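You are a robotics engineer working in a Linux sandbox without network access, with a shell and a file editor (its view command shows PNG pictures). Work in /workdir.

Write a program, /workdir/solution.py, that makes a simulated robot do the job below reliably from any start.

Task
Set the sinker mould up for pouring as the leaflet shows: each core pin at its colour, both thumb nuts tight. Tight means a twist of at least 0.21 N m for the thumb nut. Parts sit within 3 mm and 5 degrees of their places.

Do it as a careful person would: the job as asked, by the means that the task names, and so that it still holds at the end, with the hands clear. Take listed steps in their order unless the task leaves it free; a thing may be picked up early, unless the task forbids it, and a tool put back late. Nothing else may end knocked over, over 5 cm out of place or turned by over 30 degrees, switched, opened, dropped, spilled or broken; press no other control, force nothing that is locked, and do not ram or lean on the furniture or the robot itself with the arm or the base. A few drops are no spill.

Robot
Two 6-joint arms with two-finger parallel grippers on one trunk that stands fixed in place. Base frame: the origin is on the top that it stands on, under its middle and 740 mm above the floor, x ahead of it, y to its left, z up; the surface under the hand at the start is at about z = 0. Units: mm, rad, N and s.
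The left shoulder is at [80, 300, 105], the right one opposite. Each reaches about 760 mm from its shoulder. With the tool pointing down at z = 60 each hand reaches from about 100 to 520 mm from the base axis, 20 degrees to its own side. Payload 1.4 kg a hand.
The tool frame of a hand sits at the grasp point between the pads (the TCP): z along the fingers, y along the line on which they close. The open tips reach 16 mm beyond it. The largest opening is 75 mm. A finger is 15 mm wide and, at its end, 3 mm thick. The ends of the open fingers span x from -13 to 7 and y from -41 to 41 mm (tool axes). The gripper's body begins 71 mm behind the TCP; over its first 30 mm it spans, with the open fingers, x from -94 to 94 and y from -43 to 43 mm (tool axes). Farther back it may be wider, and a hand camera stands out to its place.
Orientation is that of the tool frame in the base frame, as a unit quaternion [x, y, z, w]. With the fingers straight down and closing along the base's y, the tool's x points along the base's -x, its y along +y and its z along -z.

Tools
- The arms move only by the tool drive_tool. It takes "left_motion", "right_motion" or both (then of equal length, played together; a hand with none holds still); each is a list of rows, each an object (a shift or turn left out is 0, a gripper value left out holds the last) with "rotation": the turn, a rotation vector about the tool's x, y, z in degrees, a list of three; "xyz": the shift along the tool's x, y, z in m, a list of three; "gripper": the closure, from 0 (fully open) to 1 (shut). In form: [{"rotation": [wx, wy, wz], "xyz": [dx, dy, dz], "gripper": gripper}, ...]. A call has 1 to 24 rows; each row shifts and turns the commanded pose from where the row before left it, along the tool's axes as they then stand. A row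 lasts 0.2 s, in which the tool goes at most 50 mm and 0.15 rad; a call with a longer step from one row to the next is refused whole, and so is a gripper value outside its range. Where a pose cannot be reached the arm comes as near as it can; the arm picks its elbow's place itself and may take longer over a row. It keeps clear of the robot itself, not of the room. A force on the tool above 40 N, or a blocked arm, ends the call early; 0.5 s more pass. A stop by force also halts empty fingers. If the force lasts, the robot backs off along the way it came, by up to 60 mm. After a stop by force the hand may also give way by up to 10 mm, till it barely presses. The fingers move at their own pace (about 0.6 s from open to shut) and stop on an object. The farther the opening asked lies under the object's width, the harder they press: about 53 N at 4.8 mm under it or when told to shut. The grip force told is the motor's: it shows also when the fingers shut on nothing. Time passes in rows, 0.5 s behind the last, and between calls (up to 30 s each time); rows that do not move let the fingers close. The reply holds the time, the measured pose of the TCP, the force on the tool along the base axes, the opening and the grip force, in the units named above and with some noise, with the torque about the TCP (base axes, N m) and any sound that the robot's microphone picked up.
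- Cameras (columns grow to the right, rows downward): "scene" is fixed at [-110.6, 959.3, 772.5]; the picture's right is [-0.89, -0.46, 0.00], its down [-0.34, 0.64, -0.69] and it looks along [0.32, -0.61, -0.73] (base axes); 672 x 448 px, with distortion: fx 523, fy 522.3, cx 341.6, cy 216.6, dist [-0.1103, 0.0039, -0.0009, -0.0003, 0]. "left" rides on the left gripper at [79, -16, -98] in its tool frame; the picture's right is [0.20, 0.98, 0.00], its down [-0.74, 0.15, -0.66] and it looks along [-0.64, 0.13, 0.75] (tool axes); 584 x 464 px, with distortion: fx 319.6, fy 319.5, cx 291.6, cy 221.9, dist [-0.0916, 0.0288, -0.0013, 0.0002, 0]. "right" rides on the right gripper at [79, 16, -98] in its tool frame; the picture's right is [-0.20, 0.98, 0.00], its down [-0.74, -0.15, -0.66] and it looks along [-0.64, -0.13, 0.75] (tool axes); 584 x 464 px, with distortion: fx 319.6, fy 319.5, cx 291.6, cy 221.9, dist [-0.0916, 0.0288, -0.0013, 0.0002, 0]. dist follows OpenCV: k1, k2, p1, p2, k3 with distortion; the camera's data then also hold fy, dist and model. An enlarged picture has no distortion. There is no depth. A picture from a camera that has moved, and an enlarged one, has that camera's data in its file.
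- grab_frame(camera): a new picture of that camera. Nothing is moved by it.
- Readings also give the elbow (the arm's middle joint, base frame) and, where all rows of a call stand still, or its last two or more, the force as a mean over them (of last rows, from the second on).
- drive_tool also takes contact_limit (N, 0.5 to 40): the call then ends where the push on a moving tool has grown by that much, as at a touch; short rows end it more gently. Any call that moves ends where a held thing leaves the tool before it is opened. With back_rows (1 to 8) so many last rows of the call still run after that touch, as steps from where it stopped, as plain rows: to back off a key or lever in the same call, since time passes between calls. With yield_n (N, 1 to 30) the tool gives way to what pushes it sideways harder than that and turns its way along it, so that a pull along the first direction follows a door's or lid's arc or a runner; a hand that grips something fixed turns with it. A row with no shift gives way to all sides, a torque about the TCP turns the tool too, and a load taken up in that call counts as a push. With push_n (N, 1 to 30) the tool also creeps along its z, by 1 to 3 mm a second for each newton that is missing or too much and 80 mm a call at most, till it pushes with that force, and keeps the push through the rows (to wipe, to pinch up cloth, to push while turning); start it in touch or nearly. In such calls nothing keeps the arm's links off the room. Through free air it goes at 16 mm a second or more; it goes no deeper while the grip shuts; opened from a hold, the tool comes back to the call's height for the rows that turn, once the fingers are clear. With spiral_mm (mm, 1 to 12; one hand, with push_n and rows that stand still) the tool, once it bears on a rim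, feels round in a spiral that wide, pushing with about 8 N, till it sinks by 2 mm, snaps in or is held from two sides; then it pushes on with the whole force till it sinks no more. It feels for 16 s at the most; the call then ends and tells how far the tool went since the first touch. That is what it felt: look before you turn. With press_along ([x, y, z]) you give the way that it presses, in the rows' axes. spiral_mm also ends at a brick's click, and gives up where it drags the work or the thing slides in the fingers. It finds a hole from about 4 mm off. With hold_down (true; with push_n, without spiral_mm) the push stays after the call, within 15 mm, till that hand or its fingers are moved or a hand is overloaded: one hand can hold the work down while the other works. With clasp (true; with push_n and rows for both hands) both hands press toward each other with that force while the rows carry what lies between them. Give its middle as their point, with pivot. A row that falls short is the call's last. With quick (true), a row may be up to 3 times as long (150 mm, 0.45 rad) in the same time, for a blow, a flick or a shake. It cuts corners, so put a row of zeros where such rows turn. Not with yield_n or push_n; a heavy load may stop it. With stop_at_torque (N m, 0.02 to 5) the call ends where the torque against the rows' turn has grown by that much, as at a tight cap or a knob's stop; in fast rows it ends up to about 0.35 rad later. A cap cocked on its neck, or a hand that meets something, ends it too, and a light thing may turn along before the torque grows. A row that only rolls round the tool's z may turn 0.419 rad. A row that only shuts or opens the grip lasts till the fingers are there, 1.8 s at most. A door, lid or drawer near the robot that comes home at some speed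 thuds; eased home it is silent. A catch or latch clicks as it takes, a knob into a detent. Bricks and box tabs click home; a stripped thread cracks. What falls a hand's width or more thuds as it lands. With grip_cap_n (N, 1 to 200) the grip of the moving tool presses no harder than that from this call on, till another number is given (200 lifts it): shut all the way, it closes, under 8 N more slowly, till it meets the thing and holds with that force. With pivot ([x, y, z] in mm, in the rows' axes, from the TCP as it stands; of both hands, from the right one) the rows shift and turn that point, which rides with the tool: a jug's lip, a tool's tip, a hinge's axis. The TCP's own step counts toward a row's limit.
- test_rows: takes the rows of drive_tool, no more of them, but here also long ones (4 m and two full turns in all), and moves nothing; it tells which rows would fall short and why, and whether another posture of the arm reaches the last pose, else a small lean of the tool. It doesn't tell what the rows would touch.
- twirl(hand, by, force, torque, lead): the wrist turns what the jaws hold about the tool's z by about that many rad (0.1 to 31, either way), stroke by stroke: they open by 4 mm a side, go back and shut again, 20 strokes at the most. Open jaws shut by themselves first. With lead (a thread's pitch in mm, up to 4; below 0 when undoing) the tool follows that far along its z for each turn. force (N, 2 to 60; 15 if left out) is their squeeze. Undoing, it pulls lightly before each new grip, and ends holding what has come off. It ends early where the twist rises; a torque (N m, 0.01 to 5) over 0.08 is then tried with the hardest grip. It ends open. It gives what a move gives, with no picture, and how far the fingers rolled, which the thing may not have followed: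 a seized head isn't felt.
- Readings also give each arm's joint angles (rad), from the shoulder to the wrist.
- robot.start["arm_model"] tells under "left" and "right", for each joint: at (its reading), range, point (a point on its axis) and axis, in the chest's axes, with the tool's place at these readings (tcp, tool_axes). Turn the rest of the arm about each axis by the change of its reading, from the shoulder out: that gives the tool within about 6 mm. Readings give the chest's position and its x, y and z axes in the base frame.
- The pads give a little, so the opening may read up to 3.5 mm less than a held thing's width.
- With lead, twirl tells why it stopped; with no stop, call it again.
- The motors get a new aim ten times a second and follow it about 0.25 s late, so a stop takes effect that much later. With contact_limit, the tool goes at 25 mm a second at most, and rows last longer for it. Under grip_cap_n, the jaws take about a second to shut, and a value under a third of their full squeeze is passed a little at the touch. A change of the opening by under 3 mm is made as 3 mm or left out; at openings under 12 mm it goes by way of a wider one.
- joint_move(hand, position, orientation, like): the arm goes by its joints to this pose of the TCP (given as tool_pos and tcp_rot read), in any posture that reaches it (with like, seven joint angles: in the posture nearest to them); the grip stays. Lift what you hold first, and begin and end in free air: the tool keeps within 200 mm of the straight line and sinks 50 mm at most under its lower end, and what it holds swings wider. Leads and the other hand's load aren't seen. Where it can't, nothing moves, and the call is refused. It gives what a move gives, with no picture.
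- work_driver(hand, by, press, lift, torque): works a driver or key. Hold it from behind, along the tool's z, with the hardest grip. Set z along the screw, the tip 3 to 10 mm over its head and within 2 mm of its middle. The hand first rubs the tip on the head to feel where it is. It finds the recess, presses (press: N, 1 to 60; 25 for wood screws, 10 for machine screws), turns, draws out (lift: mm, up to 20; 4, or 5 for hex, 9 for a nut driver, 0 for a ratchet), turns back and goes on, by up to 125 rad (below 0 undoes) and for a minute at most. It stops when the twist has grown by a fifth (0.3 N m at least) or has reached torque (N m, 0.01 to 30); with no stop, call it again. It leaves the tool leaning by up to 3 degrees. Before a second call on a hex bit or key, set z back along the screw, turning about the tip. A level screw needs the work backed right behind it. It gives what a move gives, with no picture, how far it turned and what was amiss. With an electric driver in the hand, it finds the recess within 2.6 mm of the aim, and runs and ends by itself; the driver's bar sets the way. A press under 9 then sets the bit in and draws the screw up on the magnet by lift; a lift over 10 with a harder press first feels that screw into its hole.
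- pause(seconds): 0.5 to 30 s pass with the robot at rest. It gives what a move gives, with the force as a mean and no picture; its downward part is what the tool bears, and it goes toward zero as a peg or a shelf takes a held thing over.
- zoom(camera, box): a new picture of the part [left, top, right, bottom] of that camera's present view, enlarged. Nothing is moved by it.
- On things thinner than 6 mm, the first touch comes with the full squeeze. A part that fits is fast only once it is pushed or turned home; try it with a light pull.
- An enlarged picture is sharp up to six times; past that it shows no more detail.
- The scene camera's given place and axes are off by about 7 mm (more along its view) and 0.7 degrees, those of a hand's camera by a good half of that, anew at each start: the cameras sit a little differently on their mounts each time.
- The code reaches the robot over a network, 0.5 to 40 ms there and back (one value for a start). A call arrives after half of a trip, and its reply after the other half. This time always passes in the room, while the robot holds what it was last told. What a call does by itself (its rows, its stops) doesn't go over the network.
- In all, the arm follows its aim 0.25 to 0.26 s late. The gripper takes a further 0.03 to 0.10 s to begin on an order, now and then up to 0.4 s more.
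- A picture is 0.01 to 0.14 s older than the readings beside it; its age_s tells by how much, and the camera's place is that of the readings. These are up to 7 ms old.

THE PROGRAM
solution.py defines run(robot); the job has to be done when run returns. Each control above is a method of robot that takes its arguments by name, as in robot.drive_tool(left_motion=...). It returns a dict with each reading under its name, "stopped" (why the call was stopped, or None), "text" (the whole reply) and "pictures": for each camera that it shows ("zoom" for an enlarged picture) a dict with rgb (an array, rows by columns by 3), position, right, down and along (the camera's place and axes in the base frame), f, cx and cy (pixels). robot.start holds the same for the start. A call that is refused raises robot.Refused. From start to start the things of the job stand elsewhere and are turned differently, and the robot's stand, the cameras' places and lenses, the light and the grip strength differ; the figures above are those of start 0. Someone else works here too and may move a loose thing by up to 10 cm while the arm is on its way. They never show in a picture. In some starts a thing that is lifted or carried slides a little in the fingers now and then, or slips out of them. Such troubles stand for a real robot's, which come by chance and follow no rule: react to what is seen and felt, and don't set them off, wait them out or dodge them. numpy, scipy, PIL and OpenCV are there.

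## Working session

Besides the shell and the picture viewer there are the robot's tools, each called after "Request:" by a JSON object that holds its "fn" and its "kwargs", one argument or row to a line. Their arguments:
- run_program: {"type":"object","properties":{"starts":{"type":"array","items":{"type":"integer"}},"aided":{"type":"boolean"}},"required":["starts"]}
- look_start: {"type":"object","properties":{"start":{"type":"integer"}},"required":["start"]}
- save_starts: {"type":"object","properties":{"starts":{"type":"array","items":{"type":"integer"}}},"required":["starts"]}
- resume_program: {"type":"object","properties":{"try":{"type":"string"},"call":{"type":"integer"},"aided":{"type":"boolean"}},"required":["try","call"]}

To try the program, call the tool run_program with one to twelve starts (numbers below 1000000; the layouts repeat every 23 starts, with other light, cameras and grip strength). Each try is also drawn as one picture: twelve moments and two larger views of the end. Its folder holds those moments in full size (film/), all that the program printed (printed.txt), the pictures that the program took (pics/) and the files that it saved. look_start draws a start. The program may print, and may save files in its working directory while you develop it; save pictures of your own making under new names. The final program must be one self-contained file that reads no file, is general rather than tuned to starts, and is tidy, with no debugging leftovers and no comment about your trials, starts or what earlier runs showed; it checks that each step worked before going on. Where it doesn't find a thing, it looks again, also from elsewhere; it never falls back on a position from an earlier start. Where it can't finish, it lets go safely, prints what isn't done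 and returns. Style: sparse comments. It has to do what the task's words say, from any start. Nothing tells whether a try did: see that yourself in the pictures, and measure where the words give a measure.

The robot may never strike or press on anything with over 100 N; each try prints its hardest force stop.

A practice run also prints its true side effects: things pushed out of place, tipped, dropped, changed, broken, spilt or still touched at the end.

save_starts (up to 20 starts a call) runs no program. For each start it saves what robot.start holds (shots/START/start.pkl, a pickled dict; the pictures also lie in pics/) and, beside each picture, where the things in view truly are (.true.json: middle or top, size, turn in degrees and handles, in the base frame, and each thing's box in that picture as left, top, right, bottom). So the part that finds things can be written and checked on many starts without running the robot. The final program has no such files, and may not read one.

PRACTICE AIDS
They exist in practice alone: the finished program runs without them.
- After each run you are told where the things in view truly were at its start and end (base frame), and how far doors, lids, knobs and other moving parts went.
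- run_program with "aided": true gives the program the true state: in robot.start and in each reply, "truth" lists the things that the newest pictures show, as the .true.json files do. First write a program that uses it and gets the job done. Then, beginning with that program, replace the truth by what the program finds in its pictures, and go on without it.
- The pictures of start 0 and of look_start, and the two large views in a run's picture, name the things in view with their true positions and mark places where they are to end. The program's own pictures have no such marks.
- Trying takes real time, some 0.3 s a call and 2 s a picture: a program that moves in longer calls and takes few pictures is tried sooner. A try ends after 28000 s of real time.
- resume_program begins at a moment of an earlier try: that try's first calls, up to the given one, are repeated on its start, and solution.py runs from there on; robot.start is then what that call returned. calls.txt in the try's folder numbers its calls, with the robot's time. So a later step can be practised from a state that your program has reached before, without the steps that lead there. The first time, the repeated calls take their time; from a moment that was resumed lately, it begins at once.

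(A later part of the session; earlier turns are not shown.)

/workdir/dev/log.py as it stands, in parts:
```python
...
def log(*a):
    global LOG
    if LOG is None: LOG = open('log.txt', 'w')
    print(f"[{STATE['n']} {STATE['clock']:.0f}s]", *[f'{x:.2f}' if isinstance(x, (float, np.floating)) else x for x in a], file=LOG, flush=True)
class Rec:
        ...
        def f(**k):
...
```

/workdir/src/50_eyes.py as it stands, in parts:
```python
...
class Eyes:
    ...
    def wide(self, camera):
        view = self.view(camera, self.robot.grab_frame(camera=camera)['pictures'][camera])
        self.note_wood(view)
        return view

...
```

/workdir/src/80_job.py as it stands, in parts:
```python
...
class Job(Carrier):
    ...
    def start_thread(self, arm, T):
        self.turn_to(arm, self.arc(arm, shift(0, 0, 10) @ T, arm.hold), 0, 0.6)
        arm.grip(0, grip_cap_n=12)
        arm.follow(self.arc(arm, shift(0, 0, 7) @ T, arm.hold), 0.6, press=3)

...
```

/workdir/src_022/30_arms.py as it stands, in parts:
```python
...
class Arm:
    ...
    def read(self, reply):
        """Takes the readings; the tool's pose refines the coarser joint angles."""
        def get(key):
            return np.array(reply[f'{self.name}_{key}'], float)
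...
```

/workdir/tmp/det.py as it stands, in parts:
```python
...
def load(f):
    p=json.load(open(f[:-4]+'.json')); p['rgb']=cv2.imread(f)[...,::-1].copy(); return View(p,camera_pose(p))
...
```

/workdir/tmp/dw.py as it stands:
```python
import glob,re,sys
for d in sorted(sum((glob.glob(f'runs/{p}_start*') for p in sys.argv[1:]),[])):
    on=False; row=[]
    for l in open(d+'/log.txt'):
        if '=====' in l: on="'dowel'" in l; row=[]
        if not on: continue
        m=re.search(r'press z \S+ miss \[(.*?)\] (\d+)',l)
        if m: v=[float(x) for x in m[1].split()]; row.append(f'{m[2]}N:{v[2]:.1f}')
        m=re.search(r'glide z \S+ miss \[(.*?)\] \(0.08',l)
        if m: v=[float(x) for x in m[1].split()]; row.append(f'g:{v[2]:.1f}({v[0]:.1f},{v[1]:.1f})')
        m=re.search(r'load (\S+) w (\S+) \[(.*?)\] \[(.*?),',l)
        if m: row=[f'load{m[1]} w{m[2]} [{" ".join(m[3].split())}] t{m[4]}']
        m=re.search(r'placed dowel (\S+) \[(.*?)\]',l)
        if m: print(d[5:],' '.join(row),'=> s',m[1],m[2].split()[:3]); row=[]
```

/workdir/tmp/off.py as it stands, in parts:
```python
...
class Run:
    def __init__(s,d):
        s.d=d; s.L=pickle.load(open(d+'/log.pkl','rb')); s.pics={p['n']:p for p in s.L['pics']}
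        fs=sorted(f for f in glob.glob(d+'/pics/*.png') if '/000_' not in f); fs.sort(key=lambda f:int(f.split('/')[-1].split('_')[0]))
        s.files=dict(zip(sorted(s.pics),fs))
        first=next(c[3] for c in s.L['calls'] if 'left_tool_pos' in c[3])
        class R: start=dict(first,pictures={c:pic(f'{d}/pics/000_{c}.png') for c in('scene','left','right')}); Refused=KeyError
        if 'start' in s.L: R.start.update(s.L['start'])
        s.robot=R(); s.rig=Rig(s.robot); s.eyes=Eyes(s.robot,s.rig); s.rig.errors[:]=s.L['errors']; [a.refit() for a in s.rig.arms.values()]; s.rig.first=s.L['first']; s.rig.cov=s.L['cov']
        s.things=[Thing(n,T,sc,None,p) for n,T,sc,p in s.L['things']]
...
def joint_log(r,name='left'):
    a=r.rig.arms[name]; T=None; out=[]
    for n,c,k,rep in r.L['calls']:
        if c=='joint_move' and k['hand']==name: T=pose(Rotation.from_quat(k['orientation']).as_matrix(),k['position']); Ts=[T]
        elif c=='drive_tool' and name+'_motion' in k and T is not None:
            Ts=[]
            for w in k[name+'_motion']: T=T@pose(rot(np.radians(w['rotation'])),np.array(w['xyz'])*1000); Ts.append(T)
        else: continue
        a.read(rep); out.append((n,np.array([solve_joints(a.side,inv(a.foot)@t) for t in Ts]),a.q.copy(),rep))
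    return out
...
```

View /workdir/tmp/m.png

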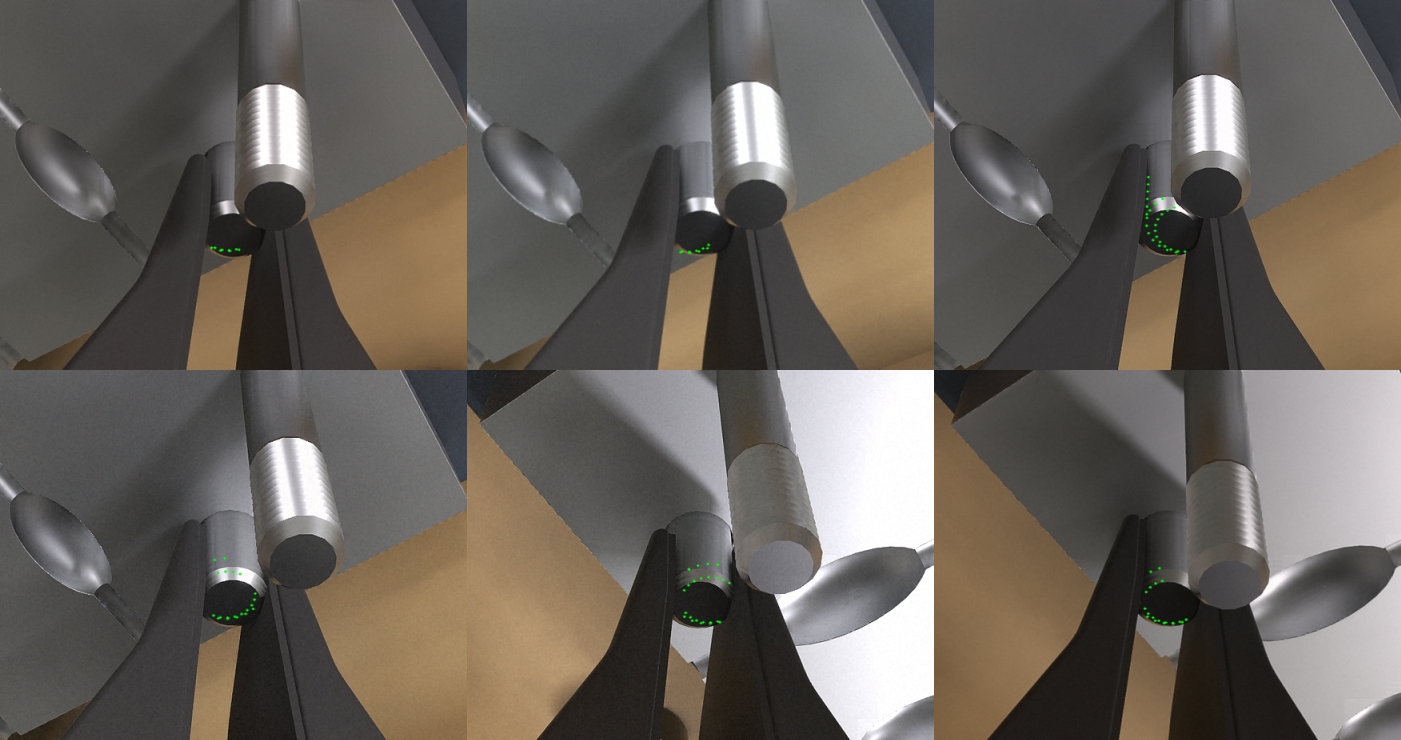

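```bash
cd /workdir; python tmp/dw.py 023 | cut -c1-170 | head -40; echo; awk '$0 ~ /^\[2[3-9][0-9] /' runs/023_start32/log.txt | cut -c1-230 | head -40
```

```text
023_start23 load0.78 w8.40 [0.64 0.12 19.4] t0.003 g:4.7(-0.0,0.6) 9N:1.4 15N:1.6 22N:1.6 => s 0.83 ['0.04', '-0.04', '0.42']
023_start23  => s 0.89 ['-0.13', '-0.03', '0.11']
023_start23 load0.89 w8.40 [1.95 0.16 15.52] t0.011 g:4.2(-0.2,1.3) 9N:1.9 15N:1.9 22N:1.9 => s 0.56 ['0.06', '-0.06', '0.3']
023_start23  => s 0.91 ['0.09', '0.08', '0.29']
023_start24 load0.88 w8.80 [0.51 0.62 18.5] t0.002 g:1.4(0.2,0.9) 9N:0.7 15N:0.9 22N:-4.7 => s 0.64 ['0.01', '-0.23', '0.34']
023_start24  => s 0.92 ['-0.05', '-0.13', '0.22']
023_start24 load0.91 w8.60 [-0.33 0.64 19.86] t-0.003 g:4.3(-0.3,0.4) 9N:1.2 15N:2.3 22N:2.0 => s 0.00 ['0.', '0.', '2.']
023_start24  => s 0.93 ['0.11', '0.28', '0.2']
023_start25 load0.85 w8.80 [0.35 0.76 18.61] t0.006 g:3.2(-0.1,0.1) 9N:-0.4 15N:-0.3 22N:-2.8 => s 0.82 ['-0.08', '-0.29', '-0.19']
023_start25  => s 0.88 ['-0.02', '-0.36', '-0.19']
023_start25 load0.86 w8.70 [-0.4 0.71 18.96] t-0.003 g:3.8(0.2,-0.1) 9N:-0.1 15N:-0.1 22N:0.1 => s 0.00 ['0.', '0.', '2.']
023_start25  => s 0.93 ['-0.07', '0.14', '-0.31']
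023_start26 load0.96 w8.40 [0.28 0.71 17.37] t0.002 g:1.1(1.7,-1.3) 9N:-2.4 15N:-2.2 22N:-2.5 => s 0.54 ['-0.03', '-0.01', '0.34']
023_start26  => s 0.95 ['-0.03', '-0.', '0.57']
023_start26 load0.89 w8.40 [-0.54 0.35 17.68] t0.181 g:1.0(0.8,0.1) 9N:-4.2 15N:-2.4 22N:-3.1 => s 0.88 ['-0.26', '-0.4', '0.45']
023_start26  => s 0.96 ['-0.35', '-0.46', '0.73']
023_start28 load0.89 w8.50 [0.34 0.29 19.66] t-0.0 g:3.0(-0.8,-0.5) 9N:2.8 g:1.7(-0.7,0.4) 9N:-2.6 15N:-2.6 22N:-2.7 => s 0.71 ['-0.22', '-0.35', '0.2']
023_start28  => s 0.92 ['-0.31', '-0.31', '0.06']
023_start28 load0.94 w8.40 [-1.48 0.24 19.78] t0.173 g:4.5(-0.2,0.5) 9N:1.8 15N:2.3 22N:2.2 => s 0.93 ['-0.01', '0.14', '0.23']
023_start28  => s 0.93 ['-0.02', '0.4', '0.12']
023_start29 load0.91 w8.60 [1.51 0.17 19.56] t-0.003 g:1.9(0.3,0.3) 9N:-0.1 15N:-0.2 22N:-0.3 => s 0.78 ['-0.2', '-0.22', '-0.1']
023_start29  => s 0.92 ['-0.28', '-0.02', '-0.26']
023_start29 load0.95 w8.50 [1.88 0.19 17.16] t0.009 g:3.4(-0.7,0.9) 9N:-0.1 15N:0.1 22N:-0.1 => s 0.53 ['0.14', '-0.1', '0.25']
023_start29  => s 0.95 ['0.29', '0.02', '0.23']
023_start30 load0.85 w9.00 [0.93 0.07 19.63] t-0.004 g:2.1(-1.0,-0.4) 9N:2.0 g:0.9(-0.1,0.2) 9N:-2.8 15N:-1.6 22N:-5.5 => s 0.59 ['-0.18', '-0.26', '-0.07']
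023_start30  => s 0.90 ['-0.2', '-0.31', '-0.27']
023_start30 load0.94 w8.60 [-3.92 0.26 18.85] t0.506 g:1.3(-0.5,0.2) 9N:-2.9 15N:-2.8 22N:-2.8 => s 0.94 ['0.31', '0.45', '0.24']
023_start30  => s 0.90 ['0.34', '0.51', '0.58']
023_start31 load0.89 w8.40 [0.22 0.57 18.89] t-0.003 g:4.0(0.4,0.2) 9N:0.1 15N:0.0 22N:0.4 => s 0.00 ['0.', '-0.', '2.']
023_start31  => s 0.92 ['-0.06', '0.37', '-0.24']
023_start31 load0.47 w8.60 [-1.61 0.63 19.28] t-0.151 g:1.9(1.4,1.5) 9N:-2.0 15N:-0.9 22N:-2.7 => s 0.00 ['0.', '0.', '2.']
023_start31  => s 0.81 ['0.01', '-0.18', '0.23']
023_start32 load0.88 w8.80 [-0.01 0.77 19.73] t-0.001 g:2.2(-0.4,0.0) 9N:2.3 g:1.6(0.8,-0.5) 9N:0.1 15N:0.1 22N:-3.7 => s 0.75 ['-0.05', '-0.19', '0.37']
023_start32  => s 0.92 ['-0.06', '-0.13', '0.3']
023_start32 load0.95 w8.80 [1.12 0.76 18.78] t0.004 g:2.9(-0.0,-0.4) 9N:2.8 g:1.5(1.0,-0.8) 9N:-2.6 15N:-2.5 22N:-5.1 => s 0.60 ['0.01', '0.03', '0.32']
023_start32  => s 0.95 ['0.03', '0.21', '0.25']
023_start33 load0.79 w8.70 [1.17 0.05 18.72] t0.0 g:2.4(1.2,0.0) 9N:2.6 g:2.3(0.1,0.4) 9N:-0.4 15N:-3.2 22N:-5.2 => s 0.60 ['0.14', '0.02', '0.35']
023_start33  => s 0.86 ['0.02', '0.08', '0.25']
023_start33 load0.82 w8.40 [-0.54 -0.03 18.99] t0.003 g:2.2(-0.8,1.0) 9N:2.2 g:0.9(-0.3,-0.5) 9N:-2.6 15N:-2.8 22N:-3.0 => s 0.00 ['0.', '-0.', '2.']
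023_start33  => s 0.91 ['0.18', '0.27', '0.12']

[233 309s] see_mould left 0.84 [ 1.12  0.29  0.13 -0.01 -0.27 -0.03]
[234 309s] placed dowel 0.95 [ 0.03  0.21  0.25 -0.03  0.05 -0.  ]
[234 309s] DONE
[234 309s] ===== ['red', 'yellow', 'blue']
[234 309s] plan blue[177.5 384.6   7.4] z[ 0.53 -0.85  0.05] s0.81 [ 33. -45.  26.] left 5.19 slack 0 grasp [ 0. 90. 18.  0.] z [ 0.03 -0.04 -1.  ] q [-0.35 -0.41  2.56  1.01  1.55 -1.36] stop None
[236 313s] go left [176. 384.  65.] [-0.34 -0.46  2.4   1.23  1.55 -1.35] err [-1.4 -0.9  1.3]
[237 313s] examine left blue[177.5 384.6   7.4] z[ 0.53 -0.85  0.05] s0.81 -> blue[177.5 385.9   7.2] z[ 0.53 -0.85  0.05] s0.81
[239 318s]   glide z 35.72 miss [-0.48  0.23 -0.16] ()  F [-0.2, -0.4, -0.1]
[240 318s] examine left blue[177.5 385.9   7.2] z[ 0.53 -0.85  0.05] s0.81 -> blue[178.1 386.    7.2] z[ 0.53 -0.85  0.05] s0.86
[240 318s] plan yellow[ 89.5 461.9   6.6] z[-0.96 -0.28 -0.01] s0.63 [  0. -45.  26.] left 6.43 slack 0 grasp [  0. 100.  18.   0.] z [-0.16 -0.05 -0.99] q [-1.42 -0.37  2.53  1.08  1.76  2.02] stop None
[246 332s] go left [ 90. 462.  62.] [-1.42 -0.42  2.38  1.28  1.76  2.02] err [-1.4 -0.4 -0.8]
[247 332s] examine left yellow[ 89.5 461.9   6.6] z[-0.96 -0.28 -0.01] s0.63 -> yellow[ 86.1 461.9   6.7] z[-0.96 -0.27  0.02] s0.88
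[249 337s]   glide z 34.97 miss [0.44 0.51 0.02] ()  F [-0.3, -0.2, 0.1]
[250 337s] examine left yellow[ 86.1 461.9   6.7] z[-0.96 -0.27  0.02] s0.88 -> yellow[ 86.  462.3   6.7] z[-0.96 -0.27  0.01] s0.88
[252 342s]   glide z 17.99 miss [ 0.22  0.03 -0.08] (0.1,)  F [-0.4, 0.5, -0.7]
[255 346s] load 0.62 w 11.90 [ 0.05  1.05 11.08] [-0.984, 0.017, 0.178]
[255 346s] TROUBLE in install out of reach
[255 346s] MISHAP free_hands
[255 346s] TROUBLE in put_aside out of reach
[255 346s] TROUBLE in put_aside out of reach
[255 346s] TROUBLE in put_aside out of reach
[255 346s] MISHAP free_hands
[255 346s] TROUBLE in put_aside out of reach
[255 346s] TROUBLE in put_aside out of reach
[255 346s] TROUBLE in put_aside out of reach
[259 354s] go left [164. 472. 276.] [-1.   -0.45  1.6   1.4   1.57 -0.  ] err [-0.6 -0.7  1.3]
[259 354s] real 634.26 cpu 77.16
```

```bash
cd /workdir; f(){ echo "## $1 $2-$3"; awk -v a=$2 -v b=$3 '{n=substr($1,2)+0} n>=a && n<=b' runs/023_start$1/log.txt | grep -v see_mould | cut -c1-${4:-150}; }; f 23 452 477; f 24 480 520; f 26 432 453
```

```text
## 23 452-477
[452 635s] go left [274. 291. 116.] [ 0.02 -0.01  1.87  1.33  1.6   0.25] err [-0.3  0.6  0.5]
[455 637s] load 0.90 w 18.90 [ 0.2  -0.15 12.27] [-0.006, 0.002, -1.0]
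[458 641s]   glide z 88.95 miss [-1.04  0.02  0.96] ()  F [-1.3, 0.2, -0.8]
[460 645s]   glide z 88.95 miss [ 0.6  -0.53 -0.07] ()  F [0.2, 0.0, -0.4]
[462 648s]   glide z 88.95 miss [-0.47 -0.22 -0.26] ()  F [-0.8, 0.2, -1.0]
[463 648s] FAULT aim spacer [ 1.31  0.49 -2.46]
[465 652s]   glide z 88.42 miss [0.67 1.22 0.35] ()  F [0.9, 0.2, 0.1]
[467 656s]   glide z 88.42 miss [-0.29  0.29  0.26] ()  F [-0.3, -0.6, 0.0]
[469 660s]   glide z 77.92 miss [-0.91 -0.1  -0.08] (0.08,)  F [-1.0, -0.6, -0.5]
[471 664s]   glide z 60.92 miss [-1.01 -0.17 -0.18] (0.08,)  F [0.1, -0.7, -1.3]
[473 669s]   press z 56.42 miss [-0.5  -0.43  3.53] 5 F [-0.6, 0.0, 1.9]
[475 675s]   press z 56.42 miss [-0.54 -0.88  3.47] 9 F [-0.1, 0.3, 1.6]
[475 675s] TROUBLE in insert the spacer does not go down
[477 677s] TROUBLE in install the spacer does not go down
[477 677s] MISHAP free_hands
## 24 480-520
[481 651s]   glide z 90.92 miss [ 0.43  0.21 -1.15] ()  F [0.3, 0.4, -2.0]
[483 655s]   glide z 90.92 miss [-0.62  0.4  -0.4 ] ()  F [0.6, -0.1, -0.2]
[485 658s]   glide z 90.92 miss [ 0.5  -0.21  0.47] ()  F [-0.4, -0.4, -0.5]
[488 662s]   glide z 91.09 miss [0.17 0.15 0.01] ()  F [0.1, -0.2, 0.3]
[489 662s] FAULT aim nut [ 2.29  0.94 -2.49]
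[491 666s]   glide z 90.63 miss [ 0.46 -0.01  0.12] ()  F [0.2, -0.7, -1.3]
[493 670s]   glide z 80.13 miss [-1.01 -0.54 -0.03] (0.08,)  F [-0.4, 0.3, -0.7]
[495 674s] STOPPED drive_tool stopped in row 19 (left hand): the held thing left the tool; the commanded pose is now the measured one
[495 674s] TROUBLE in insert stopped in row 19 (left hand): the held thing left the tool; the commanded pose is now the measured one
[497 677s] TROUBLE in install stopped in row 19 (left hand): the held thing left the tool; the commanded pose is now the measured one
[497 677s] MISHAP free_hands
[500 680s] LOSE nut[268.9 354.8  99.4] z[ 0.03 -0.1   0.99] s0.77
[502 684s] go left [183. 211. 188.] [ 0.64 -0.53  1.94  1.47  1.8   0.8 ] err [-0.2 -0.1  2. ]
[505 684s] examine left nut[294.  348.6  49.3] z[0.01 0.   1.  ] s0.71 -> nut[294.1 348.8  49.5] z[0.01 0.   1.  ] s0.53
[506 684s] examine left yellow[345.  383.    6.5] z[-1.    0.05 -0.01] s0.61 -> yellow[339.5 377.3   7. ] z[-1.    0.    0.04] s0.43
[507 684s] examine left yellow[345.7 383.6   6.1] z[ 1.   -0.08  0.01] s0.50 -> yellow[331.  371.8  13.8] z[ 1.   -0.04 -0.01] s0.45
[508 684s] examine left dowel[476.7 464.4   5. ] z[ 0.09  1.   -0.  ] s0.49 -> dowel[452.7 447.2  16.3] z[ 0.04  1.   -0.  ] s0.34
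[509 684s] examine left dowel[476.6 464.2   5. ] z[ 0.08  1.   -0.  ] s0.48 -> dowel[470.7 461.4   5.1] z[ 0.11  0.99 -0.01] s0.32
[511 684s] examine left nut[293.9 348.6  49.4] z[0.01 0.01 1.  ] s0.74 -> nut[294.1 348.7  49.5] z[ 0. -0.  1.] s0.54
[512 684s] examine left yellow[345.1 383.1   6.5] z[-1.    0.05 -0.  ] s0.64 -> yellow[339.1 377.6   6.6] z[-1.    0.04 -0.01] s0.39
[514 684s] examine left nut[293.8 348.6  49.4] z[0.01 0.   1.  ] s0.73 -> nut[294.1 348.8  49.5] z[ 0. -0.  1.] s0.54
[515 684s] examine left yellow[346.8 393.6   6.4] z[-0.99 -0.04  0.09] s0.46 -> yellow[339.6 391.7   7.2] z[ 0.99 -0.12  0.1 ] s0.37
[516 684s] examine left dowel[476.5 464.2   5. ] z[0.03 1.   0.01] s0.45 -> dowel[470.5 461.6   5. ] z[ 0.11  0.99 -0.  ] s0.32
[518 684s] examine left nut[293.8 348.7  49.3] z[0.01 0.   1.  ] s0.73 -> nut[294.1 348.8  49.5] z[0.01 0.01 1.  ] s0.54
[519 684s] examine left yellow[345.5 383.8   6.2] z[ 1.   -0.08  0.  ] s0.56 -> yellow[343.5 382.2   7.7] z[-1.    0.05 -0.02] s0.45
[520 684s] examine left dowel[255.  221.7  56. ] z[0.   0.01 1.  ] s0.46 -> dowel[254.5 222.4  56. ] z[-0.01  0.    1.  ] s0.33
## 26 432-453
[434 560s]   glide z 96.66 miss [-0.24  0.43 -0.11] ()  F [-2.2, 2.5, -3.9]
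[435 560s] FAULT aim top [-0.13 -0.89 -2.55]
[437 564s]   glide z 96.02 miss [-0.14 -0.97  1.28] ()  F [4.6, -2.9, -2.9]
[439 568s]   glide z 96.02 miss [-0.59  0.55 -0.28] ()  F [-2.2, 1.8, -4.1]
[441 571s]   glide z 96.02 miss [ 0.9   0.6  -1.28] ()  F [1.2, -1.6, -3.3]
[443 575s]   glide z 85.52 miss [-0.32 -0.44  0.92] (0.08,)  F [-0.6, 0.7, -3.5]
[445 579s]   glide z 68.52 miss [-0.19  0.08  0.57] (0.08,)  F [1.3, -1.6, -3.5]
[447 583s]   glide z 57.52 miss [-0.16  0.1   0.82] (0.08,)  F [-1.6, 2.1, -4.2]
[449 589s]   press z 48.02 miss [-1.07 -0.59  3.7 ] 5 F [2.8, -3.7, -3.5]
[451 594s]   press z 48.02 miss [-0.8  -0.66  3.2 ] 9 F [0.9, -0.6, -3.3]
[451 594s] TROUBLE in insert the top does not go down
[453 596s] TROUBLE in install the top does not go down
[453 596s] MISHAP free_hands
```

```bash
cd /workdir; cat > tmp/f.sh <<'EOF'
#!/bin/bash
# f.sh run_start from to [width]
echo "## $1 $2-$3"; awk -v a=$2 -v b=$3 '{n=substr($1,2)+0} n>=a && n<=b' /workdir/runs/$1/log.txt | grep -v see_mould | cut -c1-${4:-150}
EOF
chmod +x tmp/f.sh; tmp/f.sh 023_start25 515 552; tmp/f.sh 023_start23 600 628; tmp/f.sh 023_start30 585 612; grep -c "left the tool" runs/02[12]_*/log.txt | grep -v ":0"
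```

```text
## 023_start25 515-552
[515 704s] go left [224. 209.  64.] [ 0.38 -0.15  2.21  1.07  1.52  0.37] err [ 0.1 -1.  -0.9]
[516 704s] examine left nut[223.6 210.2   7.5] z[0.01 0.   1.  ] s0.78 -> nut[224.8 209.2   7.5] z[-0.    0.01  1.  ] s0.73
[518 708s]   glide z 36.51 miss [ 0.8  -0.24 -0.45] ()  F [-1.8, 0.0, -0.3]
[519 708s] examine left nut[224.8 209.2   7.5] z[-0.    0.01  1.  ] s0.78 -> nut[225.2 209.8   7.5] z[-0.    0.01  1.  ] s0.72
[521 712s]   glide z 19.52 miss [ 0.65 -0.18  0.36] (0.1,)  F [-0.4, -0.8, -0.2]
[524 716s] load 0.71 w 29.10 [ 0.79  0.49 12.04] [-0.003, -0.002, -1.0]
[529 723s] go left [274. 431. 117.] [-0.6   0.08  1.77  1.27  1.55  0.17] err [-0.6  0.5 -0.5]
[532 725s] load 0.68 w 29.10 [ 0.86  0.47 11.94] [-0.004, -0.003, -1.0]
[535 728s]   glide z 91.18 miss [-0.01 -0.04 -1.44] ()  F [1.2, 1.0, 0.1]
[537 732s]   glide z 91.18 miss [-0.91 -0.49  0.09] ()  F [-0.8, -0.4, -0.4]
[539 735s]   glide z 91.18 miss [ 0.18 -0.23 -0.48] ()  F [-1.2, -0.1, -0.9]
[542 739s]   glide z 82.96 miss [ 0.32 -0.36 -0.5 ] (0.08,)  F [0.2, -0.3, -1.8]
[544 745s] STOPPED drive_tool stopped in row 24 (left hand): the held thing left the tool; the commanded pose is now the measured one
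[544 745s] TROUBLE in insert stopped in row 24 (left hand): the held thing left the tool; the commanded pose is now the measured one
[546 747s] TROUBLE in install stopped in row 24 (left hand): the held thing left the tool; the commanded pose is now the measured one
[546 747s] MISHAP free_hands
[549 750s] LOSE nut[253.9 441.4  98.6] z[ 0.08 -0.05  1.  ] s0.78
[551 754s] go left [224. 323. 247.] [-0.33 -0.68  1.82  1.48  1.64  1.4 ] err [ 0.6 -0.8  1.1]
## 023_start23 600-628
[601 851s]   glide z 90.36 miss [ 0.12 -0.61 -0.4 ] ()  F [-0.4, 0.3, -1.6]
[603 855s]   glide z 90.36 miss [ 0.1   0.68 -0.47] ()  F [0.6, -0.5, -0.2]
[606 858s]   glide z 90.40 miss [-0.62  0.3   0.9 ] ()  F [-1.5, -1.4, -1.5]
[608 862s]   glide z 90.40 miss [ 0.39 -0.6  -1.3 ] ()  F [-0.9, -0.3, -0.8]
[610 866s]   glide z 90.40 miss [0.39 0.27 0.72] ()  F [2.6, 1.2, -0.1]
[613 869s]   glide z 90.39 miss [ 0.42  0.75 -0.41] ()  F [-1.7, 0.3, -0.8]
[615 873s]   glide z 90.39 miss [-0.56 -0.26  0.85] ()  F [-0.1, -0.1, -0.7]
[617 876s]   glide z 90.39 miss [ 0.09 -0.33 -0.57] ()  F [0.5, 0.1, -0.8]
[617 876s] FAULT aim nut [ 0.36  1.02 -2.46]
[619 880s]   glide z 89.93 miss [-0.29 -0.18  0.86] ()  F [-0.5, -0.4, -0.3]
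[621 884s]   glide z 79.43 miss [-0.39 -1.04 -0.26] (0.08,)  F [0.5, -0.9, -1.2]
[623 888s] STOPPED drive_tool stopped in row 19 (left hand): the held thing left the tool; the commanded pose is now the measured one
[623 888s] TROUBLE in insert stopped in row 19 (left hand): the held thing left the tool; the commanded pose is now the measured one
[625 891s] TROUBLE in install stopped in row 19 (left hand): the held thing left the tool; the commanded pose is now the measured one
[625 891s] MISHAP free_hands
[628 894s] LOSE nut[267.4 456.4  99.4] z[ 0.02 -0.09  1.  ] s0.80
## 023_start30 585-612
[586 821s] go left [273. 433. 116.] [-0.42  0.03  1.83  1.27  1.63 -0.67] err [-1.  -1.1 -0.7]
[589 823s] load 0.76 w 29.40 [ 0.67  0.49 10.77] [-0.012, -0.015, -1.0]
[592 827s]   glide z 89.82 miss [-0.6  -1.07 -0.58] ()  F [2.3, -0.6, 0.1]
[594 830s]   glide z 89.82 miss [ 1.01  0.7  -0.57] ()  F [-0.4, 0.4, -0.7]
[596 834s]   glide z 89.82 miss [-0.2  -0.85 -0.02] ()  F [-0.1, 0.2, -0.1]
[597 834s] FAULT aim nut [ 2.59  0.2  -2.48]
[599 838s]   glide z 89.70 miss [-0.96  0.28  0.36] ()  F [-1.1, -0.8, -0.7]
[601 841s]   glide z 89.70 miss [ 0.31  0.51 -0.23] ()  F [0.1, -0.5, -1.6]
[603 845s]   glide z 89.70 miss [-0.09 -0.35 -0.61] ()  F [0.1, 0.5, -0.7]
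[605 849s]   glide z 79.20 miss [-1.84 -0.24 -1.07] (0.08,)  F [-0.9, -0.4, -1.5]
[607 852s] STOPPED drive_tool stopped in row 12 (left hand): the held thing left the tool; the commanded pose is now the measured one
[607 852s] TROUBLE in insert stopped in row 12 (left hand): the held thing left the tool; the commanded pose is now the measured one
[609 854s] TROUBLE in install stopped in row 12 (left hand): the held thing left the tool; the commanded pose is now the measured one
[609 854s] MISHAP free_hands
[612 857s] LOSE nut[293.6 448.4  99.2] z[-0.06 -0.05  1.  ] s0.77
runs/021_start13/log.txt:3
runs/021_start14/log.txt:3
runs/021_start2/log.txt:3
runs/021_start3/log.txt:3
runs/021_start6/log.txt:3
runs/021_start7/log.txt:3
runs/021_start9/log.txt:3
```

```bash
cd /workdir; for s in 13 14 2 3; do grep -B2 -m1 "left the tool" runs/021_start$s/log.txt | cut -c1-140; done; cat > tmp/t.py <<'EOF'
exec(open('/workdir/tmp/off.py').read())
for d,n in (('runs/023_start25',544),('runs/023_start23',623),('runs/023_start30',607),('runs/023_start24',495)):
    L=pickle.load(open(d+'/log.pkl','rb'))
    print(d)
    for c in L['calls']:
        if n-4<=c[0]<=n+1 and 'left_tool_pos' in c[3] and c[1] not in('zoom','grab_frame'):
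            r=c[3]; print(c[0],c[1],len(c[2].get('left_motion',[])),r['left_tool_pos'],r['left_joint angles'],r['left_gripper_width'],r['left_gripper_force'],r['left_wrist_force'],r['left_ft_torque'])
            if c[0]==n: print(r['text'][:400].replace('\n',' | ')); print([round(w['rotation'][2],1) for w in c[2]['left_motion']]); print([round(w['xyz'][2]*1000,1) for w in c[2]['left_motion']])
EOF
python tmp/t.py; ls runs/023_start25/film | head -20
```

```text
[986 1442s]   wr 0.35 158.77 [0.4, -6.2, 0.5] -3.61
[987 1443s]   wr 0.36 157.50 [-0.4, -6.0, 0.6] -3.56
[988 1445s] STOPPED drive_tool stopped in row 3 (left hand): the held thing left the tool; the commanded pose is now the measured one
[1149 1623s]   wr 0.14 78.89 [-3.3, 0.6, 0.0] -2.28
[1150 1624s]   wr 0.21 77.98 [-4.3, 2.7, -0.4] -2.63
[1151 1625s] STOPPED drive_tool stopped in row 3 (left hand): the held thing left the tool; the commanded pose is now the measured one
[1300 1893s]   wr 0.42 157.78 [0.9, -5.9, -0.1] -4.05
[1301 1894s]   wr 0.35 156.33 [-0.1, -5.4, 0.7] -4.07
[1302 1895s] STOPPED drive_tool stopped in row 3 (left hand): the held thing left the tool; the commanded pose is now the measured one
[1876 2449s]   wr 0.13 76.38 [-4.7, 2.3, 0.1] -2.45
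[1877 2450s]   wr 0.18 75.53 [-6.3, 4.2, 0.6] -2.76
[1878 2451s] STOPPED drive_tool stopped in row 3 (left hand): the held thing left the tool; the commanded pose is now the measured one
runs/023_start25
542 drive_tool 16 [276.5, 436.0, 83.7] [-0.607, 0.084, 0.0, 1.899, 1.124, 1.543, 0.161] 29.1 50.7 [0.2, -0.3, -1.8] [-0.03, -0.01, -0.01]
544 drive_tool 24 [256.9, 445.7, 81.8] [-0.759, -0.15, 0.0, 2.126, 1.162, 1.644, 1.866] 0.0 41.9 [1.1, -0.1, -0.6] [0.02, 0.05, 0.03]
clock: 744.7 | left_tool_pos: [256.9, 445.7, 81.8] | left_tcp_rot: [0.966, -0.255, -0.031, -0.021] | left_wrist_force: [1.1, -0.1, -0.6] | left_ft_torque: [0.02, 0.05, 0.03] | left_gripper_width: 0.0 | left_gripper_force: 41.9 | left_joint angles: [-0.759, -0.15, 0.0, 2.126, 1.162, 1.644, 1.866] | left_elbow: [45.9, 287.1, 365.9] | right_tool_pos: [261.9, -301.7, 272.9] | right_tcp_rot: [0.0, 0.956, -0.003, 0.293] | ri
[-2.0, -3.3, -5.0, -5.0, -5.0, -5.0, -5.0, -5.0, -5.0, -5.0, -5.0, -5.0, -5.0, -5.0, -5.0, -5.0, -5.0, -5.0, -5.0, -4.8, -5.0, -3.4, -1.7, 0.0]
[2.4, -0.2, -1.0, -0.1, -0.1, -0.1, -0.1, -0.2, -0.1, -0.1, -0.1, -0.2, -0.2, -0.1, -0.1, -0.1, -0.1, -0.1, -0.1, -0.1, -0.0, -0.0, -0.0, 0.0]
545 pause 0 [257.4, 445.3, 81.9] [-0.759, -0.15, 0.0, 2.126, 1.162, 1.641, 1.866] 0.0 42.0 [0.4, 0.4, -0.1] [0.04, 0.04, 0.01]
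runs/023_start23
619 drive_tool 15 [275.6, 428.9, 92.6] [-0.52, 0.133, 0.0, 1.82, 1.229, 1.59, -0.035] 29.1 49.2 [-0.5, -0.4, -0.3] [-0.02, -0.01, 0.01]
621 drive_tool 17 [275.3, 428.0, 81.0] [-0.52, 0.14, 0.0, 1.861, 1.183, 1.588, -0.03] 29.1 48.8 [0.5, -0.9, -1.2] [0.17, 0.1, 0.0]
623 drive_tool 24 [269.0, 445.6, 77.2] [-0.691, 0.012, 0.0, 1.99, 1.152, 1.693, 1.251] 0.0 40.8 [0.5, 0.8, -1.0] [0.04, 0.01, 0.02]
clock: 888.5 | left_tool_pos: [269.0, 445.6, 77.2] | left_tcp_rot: [0.824, -0.564, -0.06, -0.011] | left_wrist_force: [0.5, 0.8, -1.0] | left_ft_torque: [0.04, 0.01, 0.02] | left_gripper_width: 0.0 | left_gripper_force: 40.8 | left_joint angles: [-0.691, 0.012, 0.0, 1.99, 1.152, 1.693, 1.251] | left_elbow: [77.9, 314.9, 369.0] | right_tool_pos: [262.6, -301.3, 275.7] | right_tcp_rot: [0.002, 0.956, -0.004, 0.294] | rig
[-2.1, -3.3, -4.9, -4.9, -4.9, -4.9, -4.9, -4.9, -4.9, -4.9, -4.9, -4.9, -4.9, -4.9, -4.9, -4.9, -4.9, -4.9, -4.9, -4.9, -4.9, -4.8, -4.7, -3.2]
[2.7, 0.8, -0.6, -1.0, 0.1, 0.1, 0.1, 0.1, 0.1, 0.2, 0.2, 0.2, 0.2, 0.2, 0.2, 0.2, 0.2, 0.2, 0.2, 0.2, 0.2, 0.2, 0.2, 0.1]
624 pause 0 [269.2, 445.3, 77.2] [-0.691, 0.012, 0.0, 1.99, 1.152, 1.691, 1.251] 0.0 40.8 [0.3, 0.9, 0.1] [0.04, 0.04, -0.01]
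runs/023_start30
603 drive_tool 15 [275.7, 437.7, 92.7] [-0.431, 0.038, 0.0, 1.916, 1.152, 1.614, -0.679] 29.4 50.5 [0.1, 0.5, -0.7] [0.01, 0.01, -0.01]
605 drive_tool 17 [274.1, 437.8, 81.7] [-0.431, 0.049, 0.0, 1.951, 1.117, 1.621, -0.675] 29.1 50.8 [-0.9, -0.4, -1.5] [0.01, 0.0, 0.02]
607 drive_tool 24 [288.0, 450.9, 79.9] [-0.564, 0.086, 0.0, 1.902, 1.044, 1.635, 0.126] 0.0 38.5 [-0.4, 1.2, -1.8] [-0.01, -0.11, -0.08]
clock: 851.5 | left_tool_pos: [288.0, 450.9, 79.9] | left_tcp_rot: [-0.339, 0.938, 0.044, 0.046] | left_wrist_force: [-0.4, 1.2, -1.8] | left_ft_torque: [-0.01, -0.11, -0.08] | left_gripper_width: 0.0 | left_gripper_force: 38.5 | left_joint angles: [-0.564, 0.086, 0.0, 1.902, 1.044, 1.635, 0.126] | left_elbow: [96.0, 323.0, 368.1] | right_tool_pos: [261.7, -300.6, 273.3] | right_tcp_rot: [-0.001, 0.956, -0.001, 0.294
[-2.1, -3.3, -5.0, -5.0, -5.0, -5.0, -5.0, -5.0, -5.0, -5.0, -5.0, -5.0, -5.0, -5.0, -5.0, -5.0, -5.0, -5.0, -5.0, -5.0, -5.0, -5.0, -5.0, -5.0]
[1.8, 0.4, 0.2, 0.2, 0.2, 0.2, 0.2, 0.2, 0.2, 0.2, 0.1, 0.0, 0.0, 0.2, 0.1, 0.1, 0.1, 0.1, 0.1, 0.1, 0.0, 0.0, -0.0, -0.0]
608 pause 0 [290.8, 452.2, 79.8] [-0.564, 0.086, 0.0, 1.902, 1.033, 1.637, 0.127] 0.0 38.7 [-0.8, 0.1, -0.3] [0.04, -0.03, 0.01]
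runs/023_start24
491 drive_tool 15 [278.5, 331.4, 92.9] [-0.161, 0.033, 0.0, 1.93, 1.234, 1.552, 0.012] 29.4 46.0 [0.2, -0.7, -1.3] [0.01, -0.01, -0.01]
493 drive_tool 17 [277.1, 331.0, 82.3] [-0.159, 0.045, 0.0, 1.963, 1.199, 1.553, 0.016] 29.4 46.2 [-0.4, 0.3, -0.7] [0.03, 0.04, 0.0]
495 drive_tool 24 [268.8, 347.1, 79.3] [-0.365, -0.145, 0.0, 2.133, 1.187, 1.646, 1.335] 0.0 35.9 [-0.4, -0.7, 0.7] [0.01, -0.03, 0.02]
clock: 674.4 | left_tool_pos: [268.8, 347.1, 79.3] | left_tcp_rot: [0.75, -0.66, -0.041, -0.002] | left_wrist_force: [-0.4, -0.7, 0.7] | left_ft_torque: [0.01, -0.03, 0.02] | left_gripper_width: 0.0 | left_gripper_force: 35.9 | left_joint angles: [-0.365, -0.145, 0.0, 2.133, 1.187, 1.646, 1.335] | left_elbow: [43.1, 293.0, 366.1] | right_tool_pos: [261.9, -301.6, 273.2] | right_tcp_rot: [0.0, 0.957, -0.003, 0.292] | ri
[-2.0, -3.2, -4.9, -4.9, -4.9, -4.9, -4.9, -4.9, -4.9, -4.9, -4.9, -4.9, -4.9, -4.9, -4.9, -4.9, -4.9, -4.9, -4.9, -4.9, -4.9, -4.7, -4.8, -3.3]
[1.3, 0.4, -0.0, -0.0, -0.0, -0.0, 0.0, 0.0, 0.0, 0.0, 0.0, 0.0, 0.1, 0.1, 0.1, 0.1, 0.1, 0.1, 0.1, 0.1, 0.2, 0.2, 0.2, 0.2]
496 pause 0 [269.0, 346.1, 79.7] [-0.365, -0.145, 0.0, 2.133, 1.187, 1.639, 1.335] 0.0 36.3 [-0.6, 0.2, 0.6] [0.01, -0.03, -0.03]
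00_0s.png
01_35s.png
02_90s.png
03_124s.png
04_177s.png
05_254s.png
06_400s.png
07_561s.png
08_695s.png
09_813s.png
10_970s.png
11_1100s.png
```

```bash
cd /workdir; diff src_022/80_job.py src/80_job.py | head -90; diff src_022/30_arms.py src/30_arms.py; cat > tmp/t.py <<'EOF'
exec(open('/workdir/tmp/off.py').read())
# the counter-clockwise turn before the thread is started
for d in sorted(glob.glob('runs/02[23]_*')):
    L=pickle.load(open(d+'/log.pkl','rb')); C=[c for c in L['calls'] if c[1]=='drive_tool']
    log=open(d+'/log.txt').read().split('\n')
    for i,c in enumerate(C):
        if c[2].get('grip_cap_n')==12 or 'left the tool' in str(c[3]['stopped']):
            h='left' if 'left_motion' in c[2] else 'right'
            g=[l for l in log if l and l[0]=='[' and '(0.08,)' in l and int(l.split()[0][1:])<c[0]][-1]
            n=int(g.split()[0][1:]); b=[k for k in C if k[0]==n][0][3]; e=C[i-1][3] if not c[3]['stopped'] else c[3]
            print(d[5:],h,g[g.index('glide'):g.index('(')],'q6 %.2f -> %.2f'%(b[h+'_joint angles'][6],e[h+'_joint angles'][6]),np.subtract(e[h+'_tool_pos'],b[h+'_tool_pos']),e[h+'_gripper_width'],e[h+'_ft_torque'],e[h+'_wrist_force'])
EOF
python tmp/t.py | cut -c1-170
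```

```text
3c3,4
< TAPS = np.array([0.6 * np.sqrt(i) * rz(2.4 * i)[:2, 0] for i in range(18)])
---
> # Steps along and across the camera's view, which is least sure of depth.
> TAPS = sorted(1.2 * np.array(list(product(range(3, -4, -1), (-1, 0, 1), [0]))), key=lambda p: norm(p * (1, 1.8, 1)))
94,98c95,101
<         for aside in TAPS:
<             goal = shift(*aside, height - 4.5) @ tool
<             if aside.any():
<                 arm.glide(shift(0, 0, 7) @ goal, toe(arm), 0.1)
<             miss = arm.glide(goal, toe(arm), 0.08)
---
>         for i, tap in enumerate(TAPS):
>             aside = shift(*rz(heading(arm.camera()[:3, 2])) @ tap)
>             goal = shift(0, 0, height - 5.5) @ aside @ tool
>             if i:
>                 arm.glide(shift(0, 0, 9) @ goal, toe(arm), 0.1)
>                 arm.settle(shift(0, 0, 9) @ goal, toe(arm), 0.6)
>             miss = arm.glide(goal, toe(arm), 0.08)[2]
100,102c103,107
<                 miss = arm.press(goal, toe(arm), 9)
<             if miss[2] < 2.2:
<                 return shift(*aside, 0) @ tool
---
>                 passed = arm.press(goal, toe(arm), 9 + i / 3)[2] < miss - 0.5
>             else:
>                 passed = miss < 2
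>             if passed:
>                 return aside @ tool
104a110,119
>     def press_in(self, arm, slot, tool):
>         """Presses a dowel into its hole, and sees that it has not just slid in the fingers."""
>         for force in (15, 22):
>             arm.press(tool, toe(arm), force)
>         arm.relax()
>         T = self.see_placed(arm, arm.load, slot)
>         arm.hold = inv(arm.tool()) @ arm.load.T
>         if excess(T, slot) > 6:
>             raise Trouble('the dowel does not go in')
> 
124,125c139
<             for force in (15, 22):
<                 arm.press(tool, toe(arm), force)
---
>             self.press_in(arm, slot, tool)
163c177
<             caught = slot.name in ('dowel', 'nut') and depth > 3
---
>             caught = depth > {'dowel': 10, 'nut': 4}.get(slot.name, np.inf)
175c189
<         view = self.eyes.close(arm.name, Thing(slot.name, expected).span, 14)
---
>         view = self.view_of(arm.name, Thing(slot.name, expected), 14)
178c192,193
<         if seen.score < 0.45 or norm((T[:3, 3] - slot.at)[:2]) > 2.5 or excess(T, slot) < -2.5:
---
>         least = 0.62 if slot.name == 'dowel' else 0.48
>         if seen.score < least or norm((T[:3, 3] - slot.at)[:2]) > 2.5 or excess(T, slot) < -2.5:
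022_start27 left glide z 84.45 miss [0.26 0.05 0.17]  q6 0.20 -> 1.79 [-0.1 -2.4 -4.5] 28.8 [-0.03, -0.03, -0.03] [0.7, 0.2, -0.6]
022_start27 left glide z 84.36 miss [ 0.68 -0.14  0.06]  q6 0.25 -> 1.83 [-1.5 -2.7 -5.5] 29.4 [0.03, 0.02, 0.02] [1.5, -0.3, -0.2]
022_start34 left glide z 82.99 miss [ 0.24 -0.11  0.09]  q6 0.01 -> 1.78 [-0.6 -3.6 -4.8] 28.9 [-0.04, 0.26, -0.18] [2.2, 1.3, -0.8]
022_start34 left glide z 83.54 miss [-0.19 -0.24 -0.06]  q6 -0.05 -> 1.81 [ 1.3 -2.4 -4.5] 28.9 [-0.32, 0.26, -0.77] [1.4, 3.9, -0.9]
022_start38 left glide z 82.97 miss [ 0.13  0.29 -0.52]  q6 0.01 -> 1.90 [2.  2.7 0.5] 29.6 [0.01, -0.04, -0.04] [0.5, 0.2, -0.1]
022_start38 left glide z 83.23 miss [ 0.85 -0.77 -0.29]  q6 0.12 -> 1.88 [0.3 2.7 0.4] 29.2 [-0.01, -0.04, -0.01] [-0.2, 0.9, 0.1]
022_start39 left glide z 82.50 miss [0.1  0.33 0.5 ]  q6 -0.01 -> 1.89 [ 2.   0.  -5.2] 29.1 [-0.05, -0.02, -0.04] [1.4, -0.5, 0.4]
022_start39 left glide z 82.23 miss [-0.09  0.21 -0.01]  q6 -1.22 -> 1.78 [ 2.9 -0.8 -4. ] 29.0 [0.02, 0.03, 0.01] [1.4, 1.2, -1.0]
022_start40 left glide z 83.66 miss [ 0.19 -1.07  0.01]  q6 -0.01 -> 1.88 [ 1.2  3.9 -1.5] 29.4 [0.02, -0.02, -0.05] [0.3, -0.2, 0.6]
022_start40 left glide z 83.06 miss [0.5  0.49 0.17]  q6 0.11 -> 1.89 [-0.9  0.8 -0.7] 29.0 [0.0, 0.04, 0.02] [0.7, 0.9, -0.2]
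022_start41 left glide z 82.99 miss [-0.11  0.64 -0.04]  q6 0.01 -> 1.73 [-0.3  6.2 -0.9] 29.2 [0.0, 0.12, -0.64] [2.5, 1.8, -2.3]
022_start41 left glide z 82.80 miss [ 0.04 -0.15 -0.05]  q6 -0.57 -> 1.79 [6.7 4.6 1.3] 29.6 [-0.03, -0.01, -0.01] [0.9, 0.5, -0.6]
022_start42 left glide z 81.96 miss [0.19 0.2  0.26]  q6 -0.54 -> 1.81 [-2.6  2.9 -2.1] 29.4 [-0.01, 0.01, -0.02] [1.1, -1.5, 0.2]
022_start42 left glide z 82.96 miss [ 1.1  -0.08 -0.05]  q6 0.25 -> 1.83 [-3.7 -1.2 -1.9] 29.0 [-0.04, 0.01, -0.04] [1.4, 0.5, -0.1]
022_start44 left glide z 83.90 miss [ 0.37 -0.45  0.13]  q6 -0.36 -> 1.83 [ 1.1  1.8 -7.2] 29.2 [0.0, -0.03, 0.0] [0.9, 1.1, 0.2]
022_start44 left glide z 83.76 miss [-0.28  0.25  0.41]  q6 -0.66 -> 1.78 [ 4.   2.3 -7.1] 29.2 [0.04, -0.02, -0.01] [1.9, -0.7, -0.4]
022_start45 left glide z 82.39 miss [0.48 0.09 0.11]  q6 -0.14 -> 1.82 [-3.4  5.5 -2.6] 29.4 [-0.02, -0.03, -0.04] [1.8, -0.5, -0.3]
022_start45 left glide z 82.87 miss [ 0.21 -0.61  0.56]  q6 -0.05 -> 1.89 [-0.5  3.3 -2.8] 29.3 [0.0, 0.02, -0.04] [0.3, -1.5, 0.3]
023_start23 left glide z 79.43 miss [-0.39 -1.04 -0.26]  q6 -0.03 -> 1.25 [-6.3 17.6 -3.8] 0.0 [0.04, 0.01, 0.02] [0.5, 0.8, -1.0]
023_start23 left glide z 83.33 miss [ 0.11  0.68 -0.35]  q6 -0.21 -> 1.79 [-3.6 -4.3 -3.4] 28.8 [-0.03, -0.03, -0.05] [0.8, 0.9, 0.6]
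023_start24 left glide z 80.13 miss [-1.01 -0.54 -0.03]  q6 0.02 -> 1.33 [-8.3 16.1 -3. ] 0.0 [0.01, -0.03, 0.02] [-0.4, -0.7, 0.7]
023_start24 left glide z 82.94 miss [ 0.69  0.3  -0.04]  q6 0.31 -> 1.81 [-5.5 -3.6 -2.3] 29.1 [0.03, -0.03, -0.03] [1.3, 0.9, -0.8]
023_start25 left glide z 82.96 miss [ 0.32 -0.36 -0.5 ]  q6 0.16 -> 1.87 [-19.6   9.7  -1.9] 0.0 [0.02, 0.05, 0.03] [1.1, -0.1, -0.6]
023_start25 left glide z 82.28 miss [0.35 0.44 0.18]  q6 0.67 -> 1.86 [-0.1 -1.4 -0.4] 29.6 [-0.04, -0.03, -0.04] [0.2, 1.3, -0.9]
023_start26 right glide z 80.59 miss [-1.22  0.8   0.48]  q6 0.18 -> -1.85 [-1.1  0.6 -0.6] 29.4 [-0.07, 0.02, -0.34] [0.0, 2.0, -0.5]
023_start28 left glide z 85.19 miss [-0.38  0.39 -0.1 ]  q6 0.04 -> 1.83 [ 0.4 -0.5 -8. ] 28.8 [-0.01, 0.08, -0.01] [1.9, 0.9, -0.3]
023_start29 left glide z 81.02 miss [-0.17 -0.04  0.13]  q6 -0.15 -> 1.83 [-0.3  5.5  0.3] 28.8 [-0.03, 0.01, -0.23] [1.1, 2.2, -0.5]
023_start30 left glide z 79.20 miss [-1.84 -0.24 -1.07]  q6 -0.68 -> 0.13 [13.9 13.1 -1.8] 0.0 [-0.01, -0.11, -0.08] [-0.4, 1.2, -1.8]
023_start30 left glide z 82.87 miss [-0.44 -0.46  0.14]  q6 -0.13 -> 1.85 [-1.1  4.4 -2.1] 28.8 [-0.03, -0.01, 0.0] [0.5, -0.4, -0.1]
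023_start31 right glide z 83.41 miss [0.55 0.65 0.54]  q6 -0.11 -> -1.78 [-1.4  4.3 -3.7] 29.0 [0.03, 0.04, -0.6] [-0.6, 1.6, -1.2]
023_start33 left glide z 83.19 miss [ 1.23 -0.2   0.49]  q6 -0.15 -> 1.80 [-6.1  3.2  0.6] 29.4 [-0.05, -0.03, -0.08] [0.2, 1.1, 0.2]
023_start35 left glide z 79.72 miss [-0.99  0.15 -0.95]  q6 0.02 -> 1.83 [-1.8 -1.4  0.3] 28.8 [0.02, 0.01, -0.2] [0.7, 1.0, 2.3]
023_start43 left glide z 82.10 miss [0.07 0.58 0.01]  q6 -0.00 -> 1.90 [ 2.2  0.6 -1.6] 29.4 [-0.04, 0.05, -0.06] [2.2, 2.5, 0.7]
```

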